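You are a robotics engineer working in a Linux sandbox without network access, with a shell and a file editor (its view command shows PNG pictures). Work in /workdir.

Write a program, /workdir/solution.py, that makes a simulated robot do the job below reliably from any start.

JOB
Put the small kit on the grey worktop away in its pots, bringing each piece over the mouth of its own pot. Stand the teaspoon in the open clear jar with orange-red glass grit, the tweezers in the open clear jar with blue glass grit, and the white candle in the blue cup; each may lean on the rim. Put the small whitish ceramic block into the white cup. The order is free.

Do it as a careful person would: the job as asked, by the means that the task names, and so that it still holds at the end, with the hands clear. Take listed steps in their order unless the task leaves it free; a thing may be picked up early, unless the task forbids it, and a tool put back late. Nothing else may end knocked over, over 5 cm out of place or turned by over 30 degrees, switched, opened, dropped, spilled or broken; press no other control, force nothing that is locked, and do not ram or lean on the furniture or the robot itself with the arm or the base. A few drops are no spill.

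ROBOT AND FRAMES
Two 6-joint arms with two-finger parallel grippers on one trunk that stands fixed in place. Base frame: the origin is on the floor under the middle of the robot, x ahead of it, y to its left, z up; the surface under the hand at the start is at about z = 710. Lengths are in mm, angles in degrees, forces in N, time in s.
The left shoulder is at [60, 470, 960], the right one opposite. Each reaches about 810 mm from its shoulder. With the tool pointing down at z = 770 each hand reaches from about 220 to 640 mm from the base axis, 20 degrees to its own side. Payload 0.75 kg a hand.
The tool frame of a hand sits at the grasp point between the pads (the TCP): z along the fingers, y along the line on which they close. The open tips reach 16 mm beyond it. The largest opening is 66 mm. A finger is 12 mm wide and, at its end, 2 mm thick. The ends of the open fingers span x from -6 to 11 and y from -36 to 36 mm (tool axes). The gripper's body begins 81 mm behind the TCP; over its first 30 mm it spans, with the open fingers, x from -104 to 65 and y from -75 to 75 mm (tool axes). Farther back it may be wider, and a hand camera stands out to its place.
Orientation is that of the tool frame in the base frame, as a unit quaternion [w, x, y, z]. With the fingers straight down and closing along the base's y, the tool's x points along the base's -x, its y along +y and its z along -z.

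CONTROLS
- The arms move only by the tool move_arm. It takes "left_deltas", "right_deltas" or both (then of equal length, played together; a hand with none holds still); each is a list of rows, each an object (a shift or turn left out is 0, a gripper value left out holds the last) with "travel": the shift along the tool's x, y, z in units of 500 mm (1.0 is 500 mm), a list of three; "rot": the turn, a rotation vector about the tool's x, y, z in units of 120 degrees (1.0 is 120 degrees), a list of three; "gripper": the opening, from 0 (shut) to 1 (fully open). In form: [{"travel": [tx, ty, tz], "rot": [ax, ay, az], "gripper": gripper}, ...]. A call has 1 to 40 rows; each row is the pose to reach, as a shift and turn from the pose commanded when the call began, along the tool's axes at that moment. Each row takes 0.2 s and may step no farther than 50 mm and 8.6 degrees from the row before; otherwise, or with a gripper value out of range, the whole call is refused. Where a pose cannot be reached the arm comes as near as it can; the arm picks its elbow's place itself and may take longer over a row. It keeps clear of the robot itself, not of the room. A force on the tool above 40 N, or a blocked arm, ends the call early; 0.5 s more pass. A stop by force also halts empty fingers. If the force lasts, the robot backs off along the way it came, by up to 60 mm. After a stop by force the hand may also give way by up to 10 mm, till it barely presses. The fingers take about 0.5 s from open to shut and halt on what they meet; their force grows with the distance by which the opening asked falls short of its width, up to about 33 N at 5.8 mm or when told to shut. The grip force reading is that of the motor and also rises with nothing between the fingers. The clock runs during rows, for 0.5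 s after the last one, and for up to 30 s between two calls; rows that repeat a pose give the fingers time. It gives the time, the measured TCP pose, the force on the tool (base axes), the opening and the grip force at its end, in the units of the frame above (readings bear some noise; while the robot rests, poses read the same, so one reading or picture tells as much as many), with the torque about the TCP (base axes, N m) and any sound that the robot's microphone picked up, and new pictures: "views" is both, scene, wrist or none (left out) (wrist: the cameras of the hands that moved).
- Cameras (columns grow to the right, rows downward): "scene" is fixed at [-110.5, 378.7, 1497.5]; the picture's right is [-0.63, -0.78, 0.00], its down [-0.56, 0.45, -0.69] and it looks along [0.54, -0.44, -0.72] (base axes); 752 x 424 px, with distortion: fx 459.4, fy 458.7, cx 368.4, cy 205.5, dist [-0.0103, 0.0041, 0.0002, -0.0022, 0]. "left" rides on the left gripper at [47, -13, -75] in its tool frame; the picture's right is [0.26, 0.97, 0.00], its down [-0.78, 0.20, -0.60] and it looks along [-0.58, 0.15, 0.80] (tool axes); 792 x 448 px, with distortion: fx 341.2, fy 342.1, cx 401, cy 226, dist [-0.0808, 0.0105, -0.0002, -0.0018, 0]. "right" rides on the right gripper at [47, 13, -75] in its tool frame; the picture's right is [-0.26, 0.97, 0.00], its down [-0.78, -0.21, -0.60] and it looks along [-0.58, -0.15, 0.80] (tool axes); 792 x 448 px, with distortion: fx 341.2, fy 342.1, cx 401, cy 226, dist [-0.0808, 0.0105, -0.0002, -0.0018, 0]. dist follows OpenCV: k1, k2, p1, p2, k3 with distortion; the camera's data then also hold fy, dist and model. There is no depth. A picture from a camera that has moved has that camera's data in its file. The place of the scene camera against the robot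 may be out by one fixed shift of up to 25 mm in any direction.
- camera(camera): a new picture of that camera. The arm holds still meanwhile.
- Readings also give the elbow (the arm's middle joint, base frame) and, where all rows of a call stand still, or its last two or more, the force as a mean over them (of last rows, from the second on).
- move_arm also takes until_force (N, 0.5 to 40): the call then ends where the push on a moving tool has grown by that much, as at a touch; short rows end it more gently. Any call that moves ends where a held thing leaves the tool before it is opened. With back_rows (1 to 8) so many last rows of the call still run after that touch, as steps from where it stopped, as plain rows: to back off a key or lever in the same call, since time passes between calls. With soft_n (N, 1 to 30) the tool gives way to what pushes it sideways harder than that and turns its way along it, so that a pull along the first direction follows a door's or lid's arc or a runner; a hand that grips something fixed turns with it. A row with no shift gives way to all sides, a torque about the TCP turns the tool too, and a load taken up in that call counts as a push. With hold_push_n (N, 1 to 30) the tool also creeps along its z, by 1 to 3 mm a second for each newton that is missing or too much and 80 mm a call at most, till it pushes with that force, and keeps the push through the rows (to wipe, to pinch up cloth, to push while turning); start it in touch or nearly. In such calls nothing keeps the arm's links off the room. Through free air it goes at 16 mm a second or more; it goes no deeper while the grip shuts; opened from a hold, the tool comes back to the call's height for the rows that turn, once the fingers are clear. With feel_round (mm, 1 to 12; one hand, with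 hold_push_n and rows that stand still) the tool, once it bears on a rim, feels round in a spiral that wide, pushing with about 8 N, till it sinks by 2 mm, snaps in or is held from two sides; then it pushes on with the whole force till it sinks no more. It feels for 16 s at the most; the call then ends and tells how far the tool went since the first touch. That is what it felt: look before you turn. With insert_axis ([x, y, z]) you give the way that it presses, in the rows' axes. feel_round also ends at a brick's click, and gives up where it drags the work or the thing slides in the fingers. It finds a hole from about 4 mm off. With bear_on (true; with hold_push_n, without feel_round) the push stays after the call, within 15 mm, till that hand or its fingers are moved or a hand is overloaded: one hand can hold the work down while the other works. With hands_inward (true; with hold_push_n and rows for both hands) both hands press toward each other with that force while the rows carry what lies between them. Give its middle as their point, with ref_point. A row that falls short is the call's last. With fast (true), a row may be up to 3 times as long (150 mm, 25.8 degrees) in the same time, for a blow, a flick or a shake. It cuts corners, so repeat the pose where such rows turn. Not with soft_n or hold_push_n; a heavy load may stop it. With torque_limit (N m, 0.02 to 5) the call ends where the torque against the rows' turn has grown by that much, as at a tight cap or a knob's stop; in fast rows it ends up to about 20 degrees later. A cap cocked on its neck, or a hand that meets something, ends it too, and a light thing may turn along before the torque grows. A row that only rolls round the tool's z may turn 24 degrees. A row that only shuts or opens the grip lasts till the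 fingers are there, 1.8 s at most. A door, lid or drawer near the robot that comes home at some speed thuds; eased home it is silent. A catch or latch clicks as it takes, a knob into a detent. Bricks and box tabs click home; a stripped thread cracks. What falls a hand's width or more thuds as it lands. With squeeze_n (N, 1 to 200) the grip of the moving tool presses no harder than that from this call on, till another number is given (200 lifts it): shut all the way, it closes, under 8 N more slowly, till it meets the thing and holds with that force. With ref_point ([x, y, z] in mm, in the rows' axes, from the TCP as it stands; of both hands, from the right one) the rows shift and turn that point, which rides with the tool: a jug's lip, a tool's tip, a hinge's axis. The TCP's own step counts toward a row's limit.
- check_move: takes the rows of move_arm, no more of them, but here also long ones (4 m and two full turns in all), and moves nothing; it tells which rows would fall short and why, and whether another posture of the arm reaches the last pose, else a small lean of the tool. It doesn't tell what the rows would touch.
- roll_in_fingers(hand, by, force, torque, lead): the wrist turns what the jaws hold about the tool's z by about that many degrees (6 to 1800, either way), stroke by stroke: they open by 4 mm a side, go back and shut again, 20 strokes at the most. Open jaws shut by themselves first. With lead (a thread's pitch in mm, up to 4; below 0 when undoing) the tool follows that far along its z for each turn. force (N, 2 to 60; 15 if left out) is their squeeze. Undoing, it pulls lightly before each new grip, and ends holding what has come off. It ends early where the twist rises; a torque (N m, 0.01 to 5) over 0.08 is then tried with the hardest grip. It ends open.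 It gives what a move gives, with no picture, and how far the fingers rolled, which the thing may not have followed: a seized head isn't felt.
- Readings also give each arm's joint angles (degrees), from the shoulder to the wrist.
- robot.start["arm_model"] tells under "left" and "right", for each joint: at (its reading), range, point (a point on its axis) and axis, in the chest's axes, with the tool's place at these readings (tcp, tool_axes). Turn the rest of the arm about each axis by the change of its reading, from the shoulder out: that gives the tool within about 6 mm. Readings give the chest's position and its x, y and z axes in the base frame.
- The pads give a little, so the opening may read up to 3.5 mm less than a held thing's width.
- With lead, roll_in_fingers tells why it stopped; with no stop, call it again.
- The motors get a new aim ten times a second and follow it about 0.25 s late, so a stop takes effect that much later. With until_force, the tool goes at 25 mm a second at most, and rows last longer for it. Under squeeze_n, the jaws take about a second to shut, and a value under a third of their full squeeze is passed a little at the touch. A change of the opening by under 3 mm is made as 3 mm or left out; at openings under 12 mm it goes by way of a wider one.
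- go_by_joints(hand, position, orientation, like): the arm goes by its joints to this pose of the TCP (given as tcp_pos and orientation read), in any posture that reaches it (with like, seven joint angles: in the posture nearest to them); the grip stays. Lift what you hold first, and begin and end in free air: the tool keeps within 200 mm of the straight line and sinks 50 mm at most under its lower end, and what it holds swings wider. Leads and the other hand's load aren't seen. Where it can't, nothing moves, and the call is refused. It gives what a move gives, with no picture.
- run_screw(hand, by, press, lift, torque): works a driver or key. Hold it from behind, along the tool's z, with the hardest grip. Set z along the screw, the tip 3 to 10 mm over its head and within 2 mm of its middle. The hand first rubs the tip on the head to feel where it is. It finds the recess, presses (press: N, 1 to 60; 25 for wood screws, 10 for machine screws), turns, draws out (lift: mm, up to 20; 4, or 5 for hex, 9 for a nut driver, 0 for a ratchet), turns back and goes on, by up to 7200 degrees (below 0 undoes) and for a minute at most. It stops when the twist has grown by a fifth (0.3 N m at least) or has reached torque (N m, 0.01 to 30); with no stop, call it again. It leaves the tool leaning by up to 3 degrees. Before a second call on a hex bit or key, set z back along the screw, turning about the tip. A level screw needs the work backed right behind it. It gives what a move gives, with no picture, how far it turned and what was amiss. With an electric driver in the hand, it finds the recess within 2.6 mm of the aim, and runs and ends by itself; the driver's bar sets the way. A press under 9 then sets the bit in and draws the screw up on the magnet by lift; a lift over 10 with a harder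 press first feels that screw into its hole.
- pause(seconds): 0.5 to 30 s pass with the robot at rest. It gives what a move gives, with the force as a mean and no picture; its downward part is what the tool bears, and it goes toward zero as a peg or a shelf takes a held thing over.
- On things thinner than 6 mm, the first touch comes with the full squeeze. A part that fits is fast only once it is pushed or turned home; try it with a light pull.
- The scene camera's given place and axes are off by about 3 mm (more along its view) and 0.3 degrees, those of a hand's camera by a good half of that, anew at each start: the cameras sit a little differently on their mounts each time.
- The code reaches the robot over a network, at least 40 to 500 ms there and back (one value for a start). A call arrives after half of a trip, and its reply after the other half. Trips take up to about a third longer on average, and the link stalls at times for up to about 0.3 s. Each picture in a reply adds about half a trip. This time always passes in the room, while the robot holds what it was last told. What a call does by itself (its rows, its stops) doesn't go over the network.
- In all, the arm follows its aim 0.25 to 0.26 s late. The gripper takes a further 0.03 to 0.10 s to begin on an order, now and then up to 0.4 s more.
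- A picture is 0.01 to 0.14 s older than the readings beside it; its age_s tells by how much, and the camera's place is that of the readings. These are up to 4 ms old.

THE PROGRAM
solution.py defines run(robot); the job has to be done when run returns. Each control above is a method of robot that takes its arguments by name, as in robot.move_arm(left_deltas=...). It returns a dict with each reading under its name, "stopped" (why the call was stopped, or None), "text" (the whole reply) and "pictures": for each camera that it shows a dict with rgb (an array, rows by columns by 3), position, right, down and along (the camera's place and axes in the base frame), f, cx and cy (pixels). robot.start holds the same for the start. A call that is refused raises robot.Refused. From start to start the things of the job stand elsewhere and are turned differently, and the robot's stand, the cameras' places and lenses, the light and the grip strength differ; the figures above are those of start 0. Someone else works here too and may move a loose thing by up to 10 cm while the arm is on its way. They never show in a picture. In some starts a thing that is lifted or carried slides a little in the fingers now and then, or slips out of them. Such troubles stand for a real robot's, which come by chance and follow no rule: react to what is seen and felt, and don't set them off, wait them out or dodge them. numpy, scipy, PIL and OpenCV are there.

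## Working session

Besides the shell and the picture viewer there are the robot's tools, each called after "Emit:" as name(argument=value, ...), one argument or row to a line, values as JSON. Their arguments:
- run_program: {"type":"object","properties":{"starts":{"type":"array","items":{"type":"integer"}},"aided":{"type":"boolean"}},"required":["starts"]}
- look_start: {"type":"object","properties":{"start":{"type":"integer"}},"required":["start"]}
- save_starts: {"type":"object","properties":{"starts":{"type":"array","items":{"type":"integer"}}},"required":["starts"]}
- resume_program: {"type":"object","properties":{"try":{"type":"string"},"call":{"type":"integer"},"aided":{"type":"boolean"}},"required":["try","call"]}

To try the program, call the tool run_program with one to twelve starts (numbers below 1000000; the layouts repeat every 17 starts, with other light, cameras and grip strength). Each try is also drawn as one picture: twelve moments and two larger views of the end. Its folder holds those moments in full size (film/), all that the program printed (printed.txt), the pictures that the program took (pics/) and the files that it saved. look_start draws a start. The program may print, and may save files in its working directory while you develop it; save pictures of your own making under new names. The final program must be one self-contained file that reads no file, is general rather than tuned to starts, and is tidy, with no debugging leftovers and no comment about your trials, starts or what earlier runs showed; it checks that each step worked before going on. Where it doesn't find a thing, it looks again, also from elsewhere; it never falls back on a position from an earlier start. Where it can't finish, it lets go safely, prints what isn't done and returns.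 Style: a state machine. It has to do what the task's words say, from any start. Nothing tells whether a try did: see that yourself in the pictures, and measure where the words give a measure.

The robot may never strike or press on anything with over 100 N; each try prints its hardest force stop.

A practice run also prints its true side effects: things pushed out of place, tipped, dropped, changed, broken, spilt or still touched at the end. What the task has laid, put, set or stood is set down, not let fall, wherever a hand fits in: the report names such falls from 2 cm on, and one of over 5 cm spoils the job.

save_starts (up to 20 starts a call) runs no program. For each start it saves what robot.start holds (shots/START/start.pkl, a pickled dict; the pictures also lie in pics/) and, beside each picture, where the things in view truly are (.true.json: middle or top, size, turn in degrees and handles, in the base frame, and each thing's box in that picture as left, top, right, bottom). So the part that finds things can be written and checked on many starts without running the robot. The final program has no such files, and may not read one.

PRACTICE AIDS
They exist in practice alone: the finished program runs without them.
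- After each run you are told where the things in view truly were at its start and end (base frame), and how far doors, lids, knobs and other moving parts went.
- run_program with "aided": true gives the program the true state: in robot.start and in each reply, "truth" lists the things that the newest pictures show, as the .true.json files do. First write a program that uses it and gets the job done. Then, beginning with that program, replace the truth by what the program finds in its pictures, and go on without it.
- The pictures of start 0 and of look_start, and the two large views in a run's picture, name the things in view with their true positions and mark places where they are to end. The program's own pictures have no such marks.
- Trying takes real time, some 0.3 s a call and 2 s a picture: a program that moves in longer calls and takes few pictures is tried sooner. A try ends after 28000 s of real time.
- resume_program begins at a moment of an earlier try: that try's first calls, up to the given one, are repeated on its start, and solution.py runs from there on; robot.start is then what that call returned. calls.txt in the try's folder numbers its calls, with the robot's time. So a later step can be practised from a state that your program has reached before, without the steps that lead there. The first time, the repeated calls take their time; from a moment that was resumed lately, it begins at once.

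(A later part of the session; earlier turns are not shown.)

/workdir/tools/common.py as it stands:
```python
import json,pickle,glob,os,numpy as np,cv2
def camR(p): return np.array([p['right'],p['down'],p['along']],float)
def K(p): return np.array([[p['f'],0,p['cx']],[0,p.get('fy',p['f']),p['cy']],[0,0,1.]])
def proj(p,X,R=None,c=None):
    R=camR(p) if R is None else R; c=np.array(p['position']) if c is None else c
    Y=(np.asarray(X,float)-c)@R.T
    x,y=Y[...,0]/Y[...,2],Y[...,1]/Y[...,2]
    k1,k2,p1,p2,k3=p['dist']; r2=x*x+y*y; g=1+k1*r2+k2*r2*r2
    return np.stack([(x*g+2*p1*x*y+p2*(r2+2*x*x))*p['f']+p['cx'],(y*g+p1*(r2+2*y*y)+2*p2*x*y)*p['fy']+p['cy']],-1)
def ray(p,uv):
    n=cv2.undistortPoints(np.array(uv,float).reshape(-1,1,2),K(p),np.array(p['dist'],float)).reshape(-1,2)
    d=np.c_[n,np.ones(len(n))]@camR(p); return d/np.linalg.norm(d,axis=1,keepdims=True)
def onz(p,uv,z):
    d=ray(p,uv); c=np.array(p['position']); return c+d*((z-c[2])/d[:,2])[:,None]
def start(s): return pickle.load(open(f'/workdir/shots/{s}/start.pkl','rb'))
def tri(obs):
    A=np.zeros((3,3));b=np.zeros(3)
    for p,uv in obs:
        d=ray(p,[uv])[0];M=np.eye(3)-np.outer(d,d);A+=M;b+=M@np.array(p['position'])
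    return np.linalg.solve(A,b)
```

```bash
cd /workdir; ls runs/002_start0 runs/002_start0/pics | head -30; cut -c1-420 runs/002_start0/printed.txt | head -150; head -5 runs/002_start0/calls.txt | cut -c1-300
```

```text
runs/002_start0:
calls.txt
film
film.png
log.pkl
pics
printed.txt
solution.py

runs/002_start0/pics:
000_left.json
000_left.png
000_right.json
000_right.png
000_scene.json
000_scene.png
003_left.json
003_left.png
005_left.json
005_left.png
008_left.json
008_left.png
010_left.json
010_left.png
012_left.json
012_left.png
015_left.json
015_left.png
017_left.json
017_left.png
time_s: 3.1
left_tcp_pos: [381.1, 251.0, 960.4]
left_orientation: [-0.002, -0.001, 1.0, 0.001]
left_ft_force: [3.1, -0.1, 6.4]
left_wrist_torque: [0.23, 0.21, -0.03]
left_gripper_width: 65.9
left_grip_force: 0.1
left_joint angles: [34.3, 8.4, 0.0, 98.7, 0.0, 73.2, 34.3]
left_elbow: [145.1, 411.9, 1247.9]
right_tcp_pos: [300.5, -378.9, 993.4]
right_orientation: [-0.013, 0.002, 1.0, -0.005]
right_ft_force: [11.6, 6.1, 3.2]
right_wrist_torque: [-0.08, 0.3, -0.04]
right_gripper_width: 65.9
right_grip_force: 0.1
right_joint angles: [20.7, -16.5, 0.0, 120.3, 0.0, 77.9, 20.9]
right_elbow: [32.9, -480.1, 1265.0]
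chest position: [0.1, -0.1, 960.0]
chest axes: [[1.0, 0.0, 0.0], [0.0, 1.0, 0.0], [0.0, 0.0, 1.0]]
left (380, 250, 960, 0, 0) t 3.1 err [1.1 1.  0.4] [0.1 0.2 0.1] [34.3, 8.4, 0.0, 98.7, 0.0, 73.2, 34.3] [3.1, -0.1, 6.4]
taken
dict_keys(['stopped', 'text', 'taken', 'truth', 'pictures'])
left (380, 250, 960, 0, -25) t 4.8 err [-2.6  0.8 -5.4] [0.5 0.2 0. ] [28.8, 22.5, 0.0, 82.8, 11.5, 97.3, 28.0] [-16.4, 7.9, -3.8]
left (350, 150, 930, -40, -10) t 6.3 err [-3.   4.4 -5.1] [0.8 1.3 0.7] [46.9, 24.6, 0.0, 82.3, 1.7, 84.5, 7.1] [-11.4, 12.3, -1.0]
left (400, 330, 930, 40, -10) t 8.1 err [ -1.3  -0.6 -12.5] [ 0.6  2.1 -0.7] [18.0, 11.9, 0.0, 103.3, 8.8, 72.6, 54.1] [16.3, -6.2, -1.0]
left (360, 200, 900, -80, 0) t 10.5 err [-3.3  4.5 -4.8] [0.6 1.  0.6] [41.7, 15.2, 0.0, 102.4, 0.2, 63.6, -37.9] [-10.4, 11.0, 0.4]
left (380, 100, 950, -45, 25) t 12.3 err [ -3.2   5.7 -24.9] [ 2.8  2.2 -0.2] [49.9, 15.3, 0.0, 98.9, -3.1, 44.6, 6.4] [0.5, 0.2, -6.5]
left (400, 250, 930, -20, 55) t 14.7 err [ -1.5  -1.8 -11.4] [ 1.1  1.4 -0.3] [41.6, -1.6, 0.0, 139.7, 62.0, -19.5, -48.0] [10.9, -9.6, -5.5]
left (420, 200, 930, -50, 65) t 17.8 err [-4.   1.9 -6.1] [ 0.7  0.7 -0.1] [28.4, 6.6, 0.0, 136.4, -39.8, -31.5, 25.4] [-11.9, 4.4, 3.9]
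left (380, 300, 900, 150, -15) t 20.9 err [ -5.4   4.2 -15.2] [ 1.   2.1 -0.7] [27.2, 2.1, 0.0, 124.3, 1.4, 40.9, 175.6] [-1.1, -0.2, -10.4]
left (380, 280, 900, 90, 0) t 22.8 err [-3.3  2.8 -4.5] [0.3 0.5 0.5] [30.6, 9.9, 0.0, 110.2, 0.1, 60.5, 121.0] [-11.8, 8.6, -2.2]
left (380, 250, 960, 0, 0) t 25.1 err [ -3.    3.  -17.6] [1.5 1.9 0.5] [34.4, 10.1, 0.0, 100.0, 0.0, 72.4, 34.8] [-0.7, 1.6, -9.3]
left (300, 380, 1000, 0, 0) t 26.7 err [ 2.7 -2.5 -5.7] [0.2 0.9 0.1] [20.8, -16.7, 0.0, 120.2, 0.1, 77.3, 20.8] [11.5, -5.8, 1.4]
right (380, -250, 960, 0, 0) t 28.4 err [-3.5 -3.8 -3.8] [-0.5  0.8 -0.1] [34.3, 8.1, 0.0, 99.9, 0.1, 73.0, 34.4] [-10.1, -7.5, -0.5]
right (380, -250, 960, 0, -25) t 30.1 err [-1.9 -1.1 -4.3] [-0.5  0.1 -0.1] [28.7, 22.4, 0.0, 82.6, 11.5, 97.4, 28.1] [-14.9, -7.6, -2.5]
right (350, -150, 930, -40, -10) t 31.6 err [-2.5 -3.7 -4.4] [-0.6  0.8 -0.7] [47.1, 24.4, 0.0, 82.4, 1.4, 84.1, 7.4] [-10.5, -11.1, -0.7]
right (400, -330, 930, 40, -10) t 33.4 err [ -1.5   0.2 -13.4] [-0.7  2.2  0.7] [18.0, 12.1, 0.0, 103.3, 8.8, 72.6, 54.2] [15.1, 4.7, -1.3]
right (360, -200, 900, -80, 0) t 35.7 err [-2.4 -3.5 -3.9] [-0.6  0.5 -0.4] [41.8, 15.2, 0.0, 102.2, 0.0, 63.5, -37.8] [-7.3, -8.5, 1.4]
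right (380, -100, 950, -45, 25) t 37.4 err [ -2.8  -5.8 -23.7] [-2.4  2.2 -0. ] [49.7, 15.0, 0.0, 99.0, -2.7, 44.3, 6.2] [2.0, 0.3, -7.2]
right (400, -250, 930, -20, 55) t 39.9 err [ -1.9   2.1 -12. ] [-1.   1.4  0.8] [41.5, -1.6, 0.0, 139.9, 60.8, -19.3, -47.0] [9.5, 9.4, -6.9]
right (420, -200, 930, -50, 65) t 43.0 err [-3.9 -1.4 -5. ] [-0.8  0.6  0.2] [28.5, 6.4, 0.0, 136.5, -39.5, -31.5, 25.2] [-10.1, -3.2, 4.4]
right (380, -300, 900, 150, -15) t 46.1 err [ -4.8  -3.8 -14.8] [-0.8  2.2  0.9] [27.1, 2.1, 0.0, 124.2, 1.8, 41.1, 175.0] [1.4, 1.5, -9.6]
right (380, -280, 900, 90, 0) t 48.0 err [-2.9 -2.7 -3.2] [-0.1  0.7 -0.6] [30.4, 9.8, 0.0, 109.9, 0.3, 60.9, 120.9] [-10.7, -7.3, -0.5]
right (380, -250, 960, 0, 0) t 50.3 err [ -2.3  -2.7 -15.2] [-1.3  1.8 -0.2] [34.3, 9.9, 0.0, 99.8, 0.0, 72.5, 34.6] [-1.1, -1.9, -7.3]
right (300, -380, 1000, 0, 0) t 52.0 err [ 2.3  2.2 -6.1] [-0.3  1.1  0.1] [20.8, -16.5, 0.0, 120.2, 0.0, 77.5, 20.6] [11.5, 5.4, 1.7]
base [376.4, -254.3, 926.4] [-0.007, -0.002, 1.0, -0.004]
(0, 0, 5) 54.7 [379.0, -252.0, 923.9] [-0.003, -0.001, 1.0, -0.002] [-2.1, -3.5, 4.5]
(0, 0, 5) 55.8 [379.9, -251.1, 919.9] [-0.001, -0.001, 1.0, -0.001] [1.2, -0.3, 6.4]
(0, 0, -5) 56.9 [378.2, -252.2, 919.8] [-0.005, -0.001, 1.0, -0.003] [-5.0, -4.8, -1.8]
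(0, 0, -5) 58.0 [377.5, -252.6, 921.8] [-0.009, -0.001, 1.0, -0.006] [-6.6, -5.8, -4.0]
(0, 0, -5) 59.1 [376.9, -253.1, 924.3] [-0.012, -0.001, 1.0, -0.008] [-3.7, -3.4, -5.8]
(5, 0, 0) 60.2 [374.9, -251.9, 923.5] [-0.013, -0.002, 1.0, -0.01] [12.0, 6.2, -0.9]
(5, 0, 0) 61.3 [369.5, -252.7, 920.8] [-0.017, -0.002, 1.0, -0.012] [13.8, 8.8, -1.8]
(-5, 0, 0) 62.4 [370.7, -252.3, 921.6] [-0.015, -0.002, 1.0, -0.01] [-2.8, -1.0, -5.3]
(-5, 0, 0) 63.5 [376.7, -252.0, 926.8] [-0.009, -0.001, 1.0, -0.006] [-7.5, -4.2, -4.6]
(0, 5, 0) 64.6 [377.8, -248.7, 929.6] [-0.006, -0.002, 1.0, -0.003] [-9.7, -7.9, -2.8]
(0, 5, 0) 65.7 [378.1, -243.5, 931.8] [-0.003, -0.002, 1.0, -0.003] [-11.4, -8.7, -1.9]
(0, -5, 0) 66.8 [379.3, -244.7, 931.7] [-0.003, -0.001, 1.0, -0.003] [1.1, 2.8, 3.6]
(0, -5, 0) 67.9 [379.0, -250.3, 928.6] [-0.008, -0.001, 1.0, -0.005] [5.8, 6.0, 3.5]
(0, 2, 0) 69.0 [379.0, -250.5, 928.5] [-0.009, -0.001, 1.0, -0.005] [-0.7, -1.1, -0.2]
(0, 2, 0) 70.1 [378.1, -249.0, 928.3] [-0.009, -0.002, 1.0, -0.005] [-2.6, -3.1, -1.0]
(0, 2, 0) 71.2 [377.5, -248.0, 928.6] [-0.008, -0.002, 1.0, -0.005] [-8.3, -6.8, -2.5]
(0, 0, 0) 72.2 [377.5, -248.0, 928.6] [-0.008, -0.002, 1.0, -0.005] [-8.0, -7.4, -2.3]
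time_s: 72.2
left_tcp_pos: [302.1, 378.4, 993.8]
left_orientation: [-0.008, -0.002, 1.0, 0.002]
left_ft_force: [11.3, -5.5, 2.5]
left_mean force: [11.89, -5.58, 1.4]
left_wrist_torque: [-0.14, -0.31, 0.04]
left_gripper_width: 65.9
left_grip_force: 0.2
left_joint angles: [20.6, -16.8, 0.0, 120.4, 0.1, 77.3, 20.8]
left_elbow: [31.9, 480.0, 1263.9]
right_tcp_pos: [377.5, -248.0, 928.6]
right_orientation: [-0.008, -0.002, 1.0, -0.005]
right_ft_force: [-8.0, -7.4, -2.3]
right_mean force: [-7.65, -6.61, -2.73]
right_wrist_torque: [0.03, -0.06, 0.05]
right_gripper_width: 65.9
right_grip_force: 0.0
right_joint angles: [34.9, 10.7, 0.0, 101.9, 0.0, 68.6, 34.7]
right_elbow: [154.0, -404.1, 1244.1]
right joints allow a turn about the tool's z of: [140.0, -210.0]
chest position: [0.1, -0.1, 960.0]
chest axes: [[1.0, 0.0, 0.0], [0.0, 1.0, 0.0], [0.0, 0.0, 1.0]]
0.6 73.3 40.0 0.0
0.4 74.6 25.9 0.1
0.15 75.9 9.9 0.0
0.0 77.4 0.0 26.0
{'stopped': None, 'text': "right hand would fall short: row 1 (row 1: the arm would meet the robot's body; short by 123.0 mm and 0.0 degrees; no clear posture reaches the last pose from here)", 'right hand would fall short': "row 1 (row 1: the arm would meet the robot's body; short by 123.0 mm and 0.0 degrees; no clear posture reaches the last pose from here)", 'truth': [{'name': 'teaspoon', 'centre': [320.0, -46.0, 
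1 1.9 s go_by_joints
2 3.1 s go_by_joints
3 3.3 s camera
4 4.8 s go_by_joints
5 4.9 s camera
```

```bash
cd /workdir; cat > tools/kin.py <<'E'
import numpy as np
from scipy.spatial.transform import Rotation as Ro
def q2R(q): return Ro.from_quat([q[1],q[2],q[3],q[0]]).as_matrix()
def rv(v): return Ro.from_rotvec(v).as_matrix()
J=[0,1,3,4,5,6]
class Kin:
    def __init__(s,start,h):
        m=start['arm_model'][h]
        s.q0=np.array(m['at'])[J]; s.P=np.array(m['point'])[J]+[0,0,960.]; s.A=np.array(m['axis'])[J]; s.A/=np.linalg.norm(s.A,axis=1,keepdims=True)
        s.tcp=np.array(m['tcp'])+[0,0,960.]; s.R=Ro.from_matrix(np.array(m['tool_axes']).T).as_matrix()
    def fk(s,q,full=False):
        R=np.eye(3);t=np.zeros(3);Ps=[];As=[]
        for i in range(6):
            Ps.append(R@s.P[i]+t);As.append(R@s.A[i])
            Ri=rv(s.A[i]*np.radians(q[i]-s.q0[i])); t=t+R@(s.P[i]-Ri@s.P[i]); R=R@Ri
        if full: return R@s.tcp+t,R@s.R,np.array(Ps),np.array(As)
        return R@s.tcp+t,R@s.R
    def jac(s,q):
        p,R,Ps,As=s.fk(q,True)
        return np.vstack([np.cross(As,p-Ps).T,As.T])*np.pi/180
    def ik(s,p,R,q):
        q=np.array(q,float)
        for _ in range(50):
            p1,R1=s.fk(q); e=np.r_[p-p1,200*Ro.from_matrix(R@R1.T).as_rotvec()]
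            Jm=s.jac(q); Jm[3:]*=200
            q+=np.linalg.solve(Jm.T@Jm+1e-4*np.eye(6),Jm.T@e)
        return q
E
cat > /tmp/a.py <<'E'
import sys; sys.path.insert(0,'/workdir/tools')
from common import *; from kin import *
from scipy.optimize import least_squares
np.set_printoptions(suppress=True,linewidth=200,precision=1)
log=pickle.load(open('/workdir/runs/002_start0/log.pkl','rb'))
S=log[0][2]; kin={h:Kin(S,h) for h in('left','right')}
for h in kin:
    p,R,Ps,As=kin[h].fk(np.zeros(6),True); print(h,p,R.round(3),Ps,As.round(3),sep='\n')
prev={h:kin[h].q0 for h in kin}
for name,k,r in log[1:]:
    if name=='go_by_joints':
        h=k['hand']; q=np.array(r[h+'_joint angles'])[J]
        qc=kin[h].ik(np.array(k['position'],float),q2R(k['orientation']),q)
        p,R=kin[h].fk(q)
        print(h[0],'q',q,'q-qc',q-qc,'dir',np.sign(q-prev[h]).astype(int),'fkerr',p-r[h+'_tcp_pos'])
        prev[h]=q
E
python3 /tmp/a.py; python3 - <<'E'
import cv2,numpy as np,glob
f=sorted(glob.glob('/workdir/runs/002_start0/pics/*_left.png'))
print(f)
ims=[cv2.resize(cv2.imread(x),None,fx=.5,fy=.5,interpolation=cv2.INTER_AREA) for x in f[1:17]]
cv2.imwrite('/workdir/view/a.png',np.vstack([np.hstack(ims[i*4:i*4+4]) for i in range(4)]))
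E
```

```text
left
[ 119.6  470.1 1759.7]
[[ 1.  0. -0.]
 [-0.  1.  0.]
 [ 0. -0.  1.]]
[[  60.   470.   911.9]
 [  60.   470.   960. ]
 [ 119.6  470.  1260. ]
 [ 119.6  470.  1459.9]
 [ 119.6  470.  1560. ]
 [ 119.6  470.1 1664.7]]
[[ 0.  0. -1.]
 [ 0.  1.  0.]
 [ 0.  1.  0.]
 [-0. -0. -1.]
 [ 0.  1. -0.]
 [-0. -0. -1.]]
right
[ 119.4 -470.  1759.8]
[[ 1. -0. -0.]
 [ 0.  1.  0.]
 [ 0. -0.  1.]]
[[  60.  -470.   912. ]
 [  60.  -470.   960. ]
 [ 119.5 -470.  1260. ]
 [ 119.5 -470.1 1460. ]
 [ 119.5 -470.1 1560. ]
 [ 119.5 -470.  1664.7]]
[[ 0.  0.  1.]
 [-0.  1.  0.]
 [-0.  1. -0.]
 [-0. -0.  1.]
 [-0.  1.  0.]
 [-0.  0.  1.]]
r q [ 20.8 -16.5 120.2   0.   77.9  20.9] q-qc [ 0.3  1.6 -0.2 -0.   0.1  0.4] dir [-1 -1  1 -1 -1 -1] fkerr [0.2 0.2 0.1]
l q [34.3  8.4 98.7  0.  73.2 34.3] q-qc [-0.2  0.2 -0.3 -0.   0.4 -0.1] dir [ 1  1  1  1 -1  1] fkerr [-0.2  0.1 -0.3]
l q [28.8 22.5 82.8 11.5 97.3 28. ] q-qc [ 0.3  0.1  1.1 -0.3 -0.6  0.2] dir [-1  1 -1  1  1 -1] fkerr [-0.3 -0.1  0. ]
l q [46.9 24.6 82.3  1.7 84.5  7.1] q-qc [-0.3  0.3  0.7  0.4  0.4  0.2] dir [ 1  1 -1 -1 -1 -1] fkerr [0.2 0.  0.1]
l q [ 18.   11.9 103.3   8.8  72.6  54.1] q-qc [ 0.2  2.1 -0.3 -0.1  0.4 -0.5] dir [-1 -1  1  1 -1  1] fkerr [-0.1  0.   0.2]
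l q [ 41.7  15.2 102.4   0.2  63.6 -37.9] q-qc [-0.3  0.1  0.8  0.2  0.2  0.1] dir [ 1  1 -1 -1 -1 -1] fkerr [-0.1  0.4  0. ]
l q [49.9 15.3 98.9 -3.1 44.6  6.4] q-qc [-0.1  2.4  0.7 -0.1  0.5 -0.3] dir [ 1  1 -1 -1 -1  1] fkerr [-0.1  0.1 -0.4]
l q [ 41.6  -1.6 139.7  62.  -19.5 -48. ] q-qc [ 0.2  1.7 -0.2  0.3  0.3 -0.4] dir [-1 -1  1  1 -1 -1] fkerr [ 0.1 -0.1  0.4]
l q [ 28.4   6.6 136.4 -39.8 -31.5  25.4] q-qc [ 0.1  0.2  0.7 -0.3  0.2 -0.1] dir [-1  1 -1 -1 -1  1] fkerr [-0.1 -0.3 -0. ]
l q [ 27.2   2.1 124.3   1.4  40.9 175.6] q-qc [-0.5  1.8  0.9  0.5 -0.3 -1.4] dir [-1 -1 -1  1  1  1] fkerr [ 0.4  0.4 -0.1]
l q [ 30.6   9.9 110.2   0.1  60.5 121. ] q-qc [-0.1  0.1  1.   0.1 -0.4  0.4] dir [ 1  1 -1 -1  1 -1] fkerr [-0.4 -0.1 -0.4]
l q [ 34.4  10.1 100.    0.   72.4  34.8] q-qc [-0.1  1.9  1.  -0.  -0.4  0.4] dir [ 1  1 -1 -1  1 -1] fkerr [ 0.1 -0.1 -0.1]
l q [ 20.8 -16.7 120.2   0.1  77.3  20.8] q-qc [ 0.2  1.4 -0.2  0.1 -0.4  0.3] dir [-1 -1  1  1  1 -1] fkerr [ 0.1 -0.   0.4]
r q [34.3  8.1 99.9  0.1 73.  34.4] q-qc [-0.2 -0.1  0.9  0.1  0.1 -0.1] dir [ 1  1 -1  1 -1  1] fkerr [-0.2 -0.   0. ]
r q [28.7 22.4 82.6 11.5 97.4 28.1] q-qc [ 0.2 -0.1  0.9 -0.3 -0.6  0.3] dir [-1  1 -1  1  1 -1] fkerr [-0.1  0.2  0.5]
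r q [47.1 24.4 82.4  1.4 84.1  7.4] q-qc [-0.1  0.1  0.8  0.1  0.   0.4] dir [ 1  1 -1 -1 -1 -1] fkerr [0.  0.3 0.2]
r q [ 18.   12.1 103.3   8.8  72.6  54.2] q-qc [ 0.2  2.3 -0.3 -0.1  0.3 -0.4] dir [-1 -1  1  1 -1  1] fkerr [-0.1  0.4 -0.2]
r q [ 41.8  15.2 102.2   0.   63.5 -37.8] q-qc [-0.2  0.1  0.7  0.   0.1  0.2] dir [ 1  1 -1 -1 -1 -1] fkerr [ 0.  -0.3  0. ]
r q [49.7 15.  99.  -2.7 44.3  6.2] q-qc [-0.3  2.   0.9  0.3  0.2 -0.5] dir [ 1 -1 -1 -1 -1  1] fkerr [0.3 0.1 0.6]
r q [ 41.5  -1.6 139.9  60.8 -19.3 -47. ] q-qc [ 0.1  1.6 -0.  -0.9  0.5  0.6] dir [-1 -1  1  1 -1 -1] fkerr [-0.2 -0.1  0.3]
r q [ 28.5   6.4 136.5 -39.5 -31.5  25.2] q-qc [ 0.2 -0.   0.8  0.1  0.2 -0.3] dir [-1  1 -1 -1 -1  1] fkerr [-0.7 -0.1 -0. ]
r q [ 27.1   2.1 124.2   1.8  41.1 175. ] q-qc [-0.5  1.8  0.8  0.9 -0.1 -2. ] dir [-1 -1 -1  1  1  1] fkerr [-0.4 -0.5 -0.1]
r q [ 30.4   9.8 109.9   0.3  60.9 120.9] q-qc [-0.3 -0.   0.7  0.3 -0.   0.3] dir [ 1  1 -1 -1  1 -1] fkerr [ 0.  -0.2  0.3]
r q [34.3  9.9 99.8  0.  72.5 34.6] q-qc [-0.2  1.7  0.8 -0.  -0.4  0.1] dir [ 1  1 -1 -1  1 -1] fkerr [ 0.4 -0.3 -0.2]
r q [ 20.8 -16.5 120.2   0.   77.5  20.6] q-qc [ 0.3  1.6 -0.2 -0.  -0.3  0.1] dir [-1 -1  1  0  1 -1] fkerr [ 0.  -0.1 -0.1]
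r q [ 34.3  10.  103.3   0.   67.6  34. ] q-qc [-0.2 -0.1  0.9 -0.   0.1 -0.4] dir [ 1  1 -1  0 -1  1] fkerr [0.1 0.2 0.3]
['/workdir/runs/002_start0/pics/000_left.png', '/workdir/runs/002_start0/pics/003_left.png', '/workdir/runs/002_start0/pics/005_left.png', '/workdir/runs/002_start0/pics/008_left.png', '/workdir/runs/002_start0/pics/010_left.png', '/workdir/runs/002_start0/pics/012_left.png', '/workdir/runs/002_start0/pics/015_left.png', '/workdir/runs/002_start0/pics/017_left.png', '/workdir/runs/002_start0/pics/020_left.png', '/workdir/runs/002_start0/pics/022_left.png', '/workdir/runs/002_start0/pics/024_left.png', '/workdir/runs/002_start0/pics/027_left.png', '/workdir/runs/002_start0/pics/029_left.png', '/workdir/runs/002_start0/pics/080_left.png', '/workdir/runs/002_start0/pics/081_left.png', '/workdir/runs/002_start0/pics/083_left.png', '/workdir/runs/002_start0/pics/084_left.png']
```

View /workdir/view/a.png

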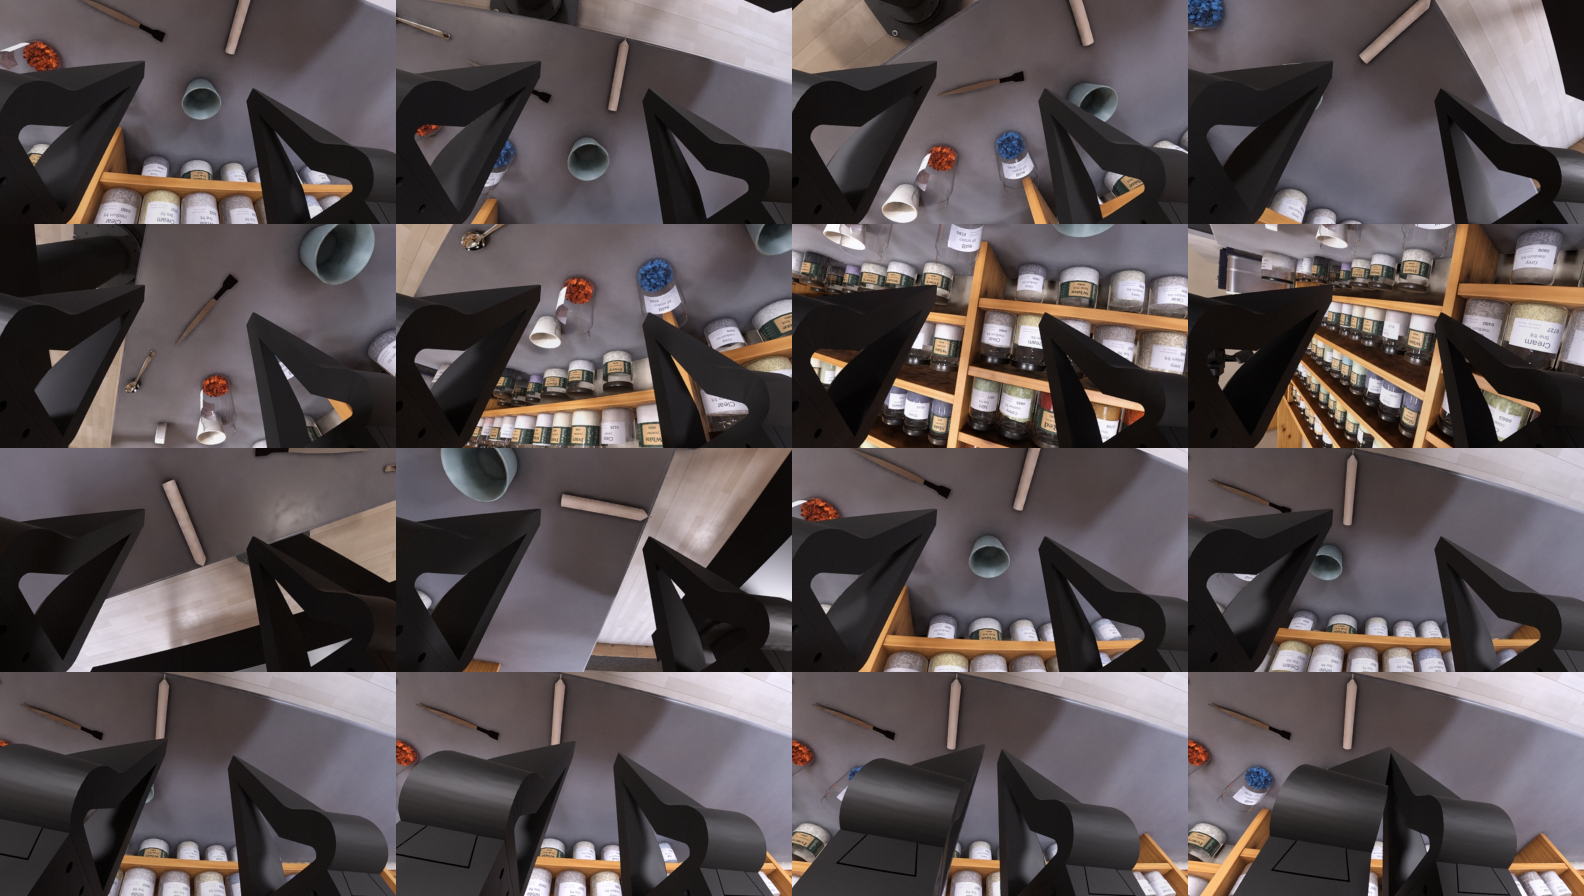

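```bash
cd /workdir; cat > tools/truepose.py <<'E'
from common import *; from kin import *
from scipy.optimize import least_squares
A=np.linspace(0,2*np.pi,40,endpoint=False); C=np.c_[np.cos(A),np.sin(A),0*A]
def verts(t):
    n=t['name']
    if 'centre' not in t or 'size' not in t: return None
    c=np.array(t['centre']); z0,z1=t['foot_top_z']; b=np.r_[c[:2],0]
    if t.get('tilt',0)>2 and n!='spare candle': return None
    if n=='mixing cup': return np.vstack([b+C*37.3+[0,0,z1],b+C*26+[0,0,z0+2]])
    if n=='jar lid': r=t['size'][0]/2; return np.vstack([b+C*r+[0,0,z1-1],b+C*r+[0,0,z0]])
    if 'jar' in n: r=t['size'][0]/2; return np.vstack([b+C*(r-4)+[0,0,z1],b+C*r+[0,0,z1-22],b+C*r+[0,0,z0+3]])
    if n=='tall kiln post':
        R=rv([0,0,np.radians(t['yaw'])]); return np.array([c+R@[i*12.6,j*12.6,k*24.6] for i in(-1,1) for j in(-1,1) for k in(-1,1)])
    if n=='spare candle' and t['tilt']==90 and t['yaw']==-90:
        D=C[:,[2,0,1]]*9; return np.vstack([c+D+[67,0,0],c+D+[-55,0,0],[c+[-67,0,0]]])
    if n=='tweezers':
        R=rv([0,0,np.radians(t['yaw'])]); return np.array([c+R@v for v in([79.5,0,2],[-79.5,9,0],[-79.5,-9,0])])
def fit(p,truth,verbose=False):
    R0=Ro.from_matrix(camR(p)).as_matrix(); c0=np.array(p['position'])
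    it=[]
    for t in truth:
        V=verts(t)
        if V is None or 'box' not in t: continue
        it.append((t['name'],V,np.array(t['box'],float)))
    def res(x):
        R=R0@rv(np.radians(x[:3])).T; c=c0+x[3:]; out=[]
        for n,V,b in it:
            u=proj(p,V,R,c); e=np.r_[u.min(0),u.max(0)]-b
            out.append(e*((b>-40)&(b<np.array([830,490,830,490]))))
        return np.r_[np.concatenate(out),x[3:]/30]
    if len(it)<3: return None
    s=least_squares(res,np.zeros(6),loss='soft_l1',f_scale=1.)
    if verbose:
        for i,(n,V,b) in enumerate(it): print('    ',n,s.fun[4*i:4*i+4].round(1))
    return s.x,len(it),np.median(abs(s.fun[:-3])),np.sqrt(np.diag(np.linalg.inv(s.jac.T@s.jac)))
E
cat > /tmp/a.py <<'E'
import sys; sys.path.insert(0,'/workdir/tools')
from truepose import *
np.set_printoptions(suppress=True,linewidth=200,precision=1)
log=pickle.load(open('/workdir/runs/002_start0/log.pkl','rb'))
last=None
for i,(name,k,r) in enumerate(log):
    if name=='go_by_joints': last=r
    if name=='camera':
        h=k['camera']; p=r['pictures'][h]
        f=fit(p,r['truth'],verbose=i==3)
        if f is None: print(h,'few',len(r['truth']),[t.get('box') for t in r['truth']][:4]); continue
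        x,n,e,sd=f
        tcp=np.array(last[h+'_tcp_pos']);Rt=q2R(last[h+'_orientation'])
        dR=rv(np.radians(x[:3])); c0=np.array(p['position'])
        dt=c0+x[3:]+dR@(tcp-c0)-tcp
        print(h[0],np.array(last[h+'_joint angles'])[J],'rot',x[:3],'rot_tool',Rt.T@x[:3],'dTCP',dt,'dTCP tool',Rt.T@dt,n,round(e,1),sd[3:])
for s in range(17):
    S=start(s)
    for h in('left','right'):
        p=S['pictures'][h]; T=json.load(open(f'/workdir/shots/{s}/pics/000_{h}.true.json'))['things']
        f=fit(p,T)
        if f is None: continue
        x,n,e,sd=f; tcp=np.array(S[h+'_tcp_pos']);dR=rv(np.radians(x[:3])); c0=np.array(p['position'])
        print(s,h[0],'rot',x[:3],'dTCP',c0+x[3:]+dR@(tcp-c0)-tcp,n,round(e,1),sd[3:])
E
python3 /tmp/a.py
```

```text
left few 16 [None, None, None, None]
left few 16 [None, None, None, None]
left few 16 [None, None, None, None]
left few 16 [None, None, None, None]
left few 16 [None, None, None, None]
left few 16 [None, None, None, None]
left few 16 [None, None, None, None]
left few 16 [None, None, None, None]
left few 16 [None, None, None, None]
left few 16 [None, None, None, None]
left few 16 [None, None, None, None]
left few 16 [None, None, None, None]
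right few 16 [None, None, None, None]
right few 16 [None, None, None, None]
right few 16 [None, None, None, None]
right few 16 [None, None, None, None]
right few 16 [None, None, None, None]
right few 16 [None, None, None, None]
right few 16 [None, None, None, None]
right few 16 [None, None, None, None]
right few 16 [None, None, None, None]
right few 16 [None, None, None, None]
right few 16 [None, None, None, None]
right few 16 [None, None, None, None]
0 l rot [ 5.1 -7.  -0.9] dTCP [-49.5 -14.2   6.4] 9 8.8 [5.5 3.7 6.6]
0 r rot [ 4.2  9.2 -1.6] dTCP [ 56.6 -10.9  20.8] 5 3.5 [12.3  4.4  2.7]
1 l rot [-3.5 -2.2 -0.3] dTCP [-18.6  12.8   2.4] 6 1.7 [5.4 2.6 3.3]
1 r rot [10.  -4.2  2.3] dTCP [-25.3 -39.9 -10.2] 7 7.0 [ 9.2 10.6  9.7]
2 l rot [-3.8 -2.2 -5. ] dTCP [-24.2  23.2  -4.5] 8 2.6 [5.8 3.9 3.6]
2 r rot [-2.9 18.  -1.8] dTCP [88.8 14.8 46.9] 7 5.7 [6.  6.4 2.7]
3 l rot [-3.4 -3.1 -2.6] dTCP [-27.5   9.4   4.1] 8 4.6 [2.7 4.3 4. ]
3 r rot [ 1.5  4.6 -5.6] dTCP [ -5.8 -15.3  25.6] 5 4.9 [14.8 21.1  3.7]
4 l rot [ 5.9 -3.6 -1.6] dTCP [-16.4 -18.9  26.1] 9 9.0 [14.7  4.1  9.6]
4 r rot [3.7 3.  2.8] dTCP [15.6 -8.  18. ] 6 6.3 [11.9  8.5  9.2]
5 l rot [-4.2 -5.2  0.9] dTCP [-37.1  -3.9  -8.1] 9 2.8 [3.6 2.  2.5]
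5 r rot [ 0.1 -1.  -1.4] dTCP [6.5 0.8 3.5] 7 1.1 [2.9 2.1 1.7]
6 l rot [ 0.4  3.1 -1. ] dTCP [12.7  3.9 28.5] 7 4.7 [4.7 1.8 4.7]
6 r rot [ 7.9 -9.2  4.1] dTCP [-60.6 -59.4 -17.7] 5 4.2 [ 6.4 11.8 10.4]
7 l rot [ 2.8 -2.4  4.2] dTCP [-18.1 -10.6  33.4] 7 6.2 [3.8 1.9 4.5]
7 r rot [ 7.2 -6.9  6.7] dTCP [-56.  -49.1  -2.6] 4 4.0 [20.2 12.4 13.7]
8 l rot [-1.2  3.4  2.9] dTCP [14.2 -4.7 24.7] 7 2.8 [2.7 1.7 3. ]
8 r rot [ 2.2  7.2 -4.1] dTCP [26.3 -0.4 14.8] 6 2.2 [4.4 3.2 2.3]
9 l rot [ 2.2 -2.  -0.4] dTCP [-62.6 -20.1  47. ] 8 12.2 [3.7 8.2 6.7]
9 r rot [17.1  5.5  7.2] dTCP [  7.4 -63.7  48.2] 4 8.2 [4.3 4.8 3.8]
10 l rot [ 1.9 -3.8 -1.1] dTCP [-25.6  -6.1  13.5] 10 3.3 [2.9 1.7 2.9]
10 r rot [ 4.4  3.5 -5.6] dTCP [10.5  4.1  8.2] 4 1.3 [7.7 4.2 3. ]
11 l rot [ 0.4 -5.1  0. ] dTCP [-8.1 -1.7 -3.8] 7 1.2 [1.8 2.6 1.6]
11 r rot [ 0.2 -8.  -0.4] dTCP [-40.3 -11.2 -15.4] 7 8.1 [ 4.4 13.5  6.5]
12 l rot [ 3.  -0.5 -0.1] dTCP [-12.1   0.1 -12.2] 4 1.3 [6.6 6.8 5.1]
12 r rot [ 3.7 -6.7  2. ] dTCP [-45.4  16.7 -22.2] 9 2.8 [10.9  3.9  7.7]
13 l rot [ 2.9  0.  -1.3] dTCP [-4.7 13.3  4.9] 10 3.4 [5.7 6.1 6. ]
13 r rot [ 3.1 -5.1  2.1] dTCP [-47.8 -36.3   7.5] 5 5.9 [4.7 3.4 2.9]
14 l rot [ 4.3 -8.4  1.6] dTCP [-32.7 -18.9 -11.8] 10 7.6 [5.9 6.7 4.9]
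14 r rot [ 1.5  2.7 -2.6] dTCP [10.3  9.1  7.3] 5 1.1 [4.5 2.5 2. ]
15 l rot [3.7 1.5 1.9] dTCP [-83.1 -12.4  68.8] 8 25.1 [ 5.3 10.1  3.5]
16 l rot [ 0.4 -2.6  1.9] dTCP [-52.4 -27.6  22.6] 10 9.2 [5.5 5.9 5. ]
16 r rot [-3.6 20.4  2.1] dTCP [101.    3.2  34.5] 4 4.4 [16.2  8.5  5. ]
```

```bash
cd /workdir; cat > solution.py <<'E'
import numpy as np, pickle, time
from scipy.spatial.transform import Rotation as Ro
def q2R(q): return Ro.from_quat([q[1],q[2],q[3],q[0]]).as_matrix()
def R2q(R):
    x,y,z,w=Ro.from_matrix(R).as_quat(); return [float(w),float(x),float(y),float(z)]
DOWN=np.diag([-1.,1,-1])
def rot(ax,d): return Ro.from_euler(ax,d,degrees=True).as_matrix()
def run(robot):
    log=[('start',None,robot.start)]
    def call(name,**k):
        try: r=getattr(robot,name)(**k)
        except robot.Refused as e:
            print('REFUSED',name,k,e); return None
        log.append((name,k,r)); return r
    rng=np.random.default_rng(1)
    call('go_by_joints',hand='right',position=[300,-380,1000],orientation=R2q(DOWN))
    for h,s in (('left',1),('right',-1)):
        poses=[(380,250,960,0,0,0),(380,330,930,0,10,0),(380,120,950,-20,10,0),(340,20,980,-10,10,0),(380,420,950,-30,5,0),(400,250,900,30,10,0),
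               (400,100,900,-50,15,0),(380,200,1050,0,0,0),(420,250,900,-30,50,0),(400,0,900,-40,45,0),
               (420,250,900,-30,50,180),(420,100,900,-45,60,180),(420,330,900,0,60,180),(400,200,920,-20,30,90),(400,200,920,-20,30,-90),(380,250,960,0,0,0),(300,380,1000,0,0,0)]
        for x,y,z,yaw,tilt,roll in poses:
            R=rot('z',yaw*s)@rot('y',-tilt)@DOWN@rot('z',roll*s)
            r=call('go_by_joints',hand=h,position=[x,y*s,z],orientation=R2q(R))
            if r is None: continue
            print(h,(x,y*s,z,yaw,tilt,roll),r[h+'_joint angles'],r['stopped'])
            call('camera',camera=h)
    pickle.dump(log,open('log.pkl','wb'))
E
```

```text
(no output)
```

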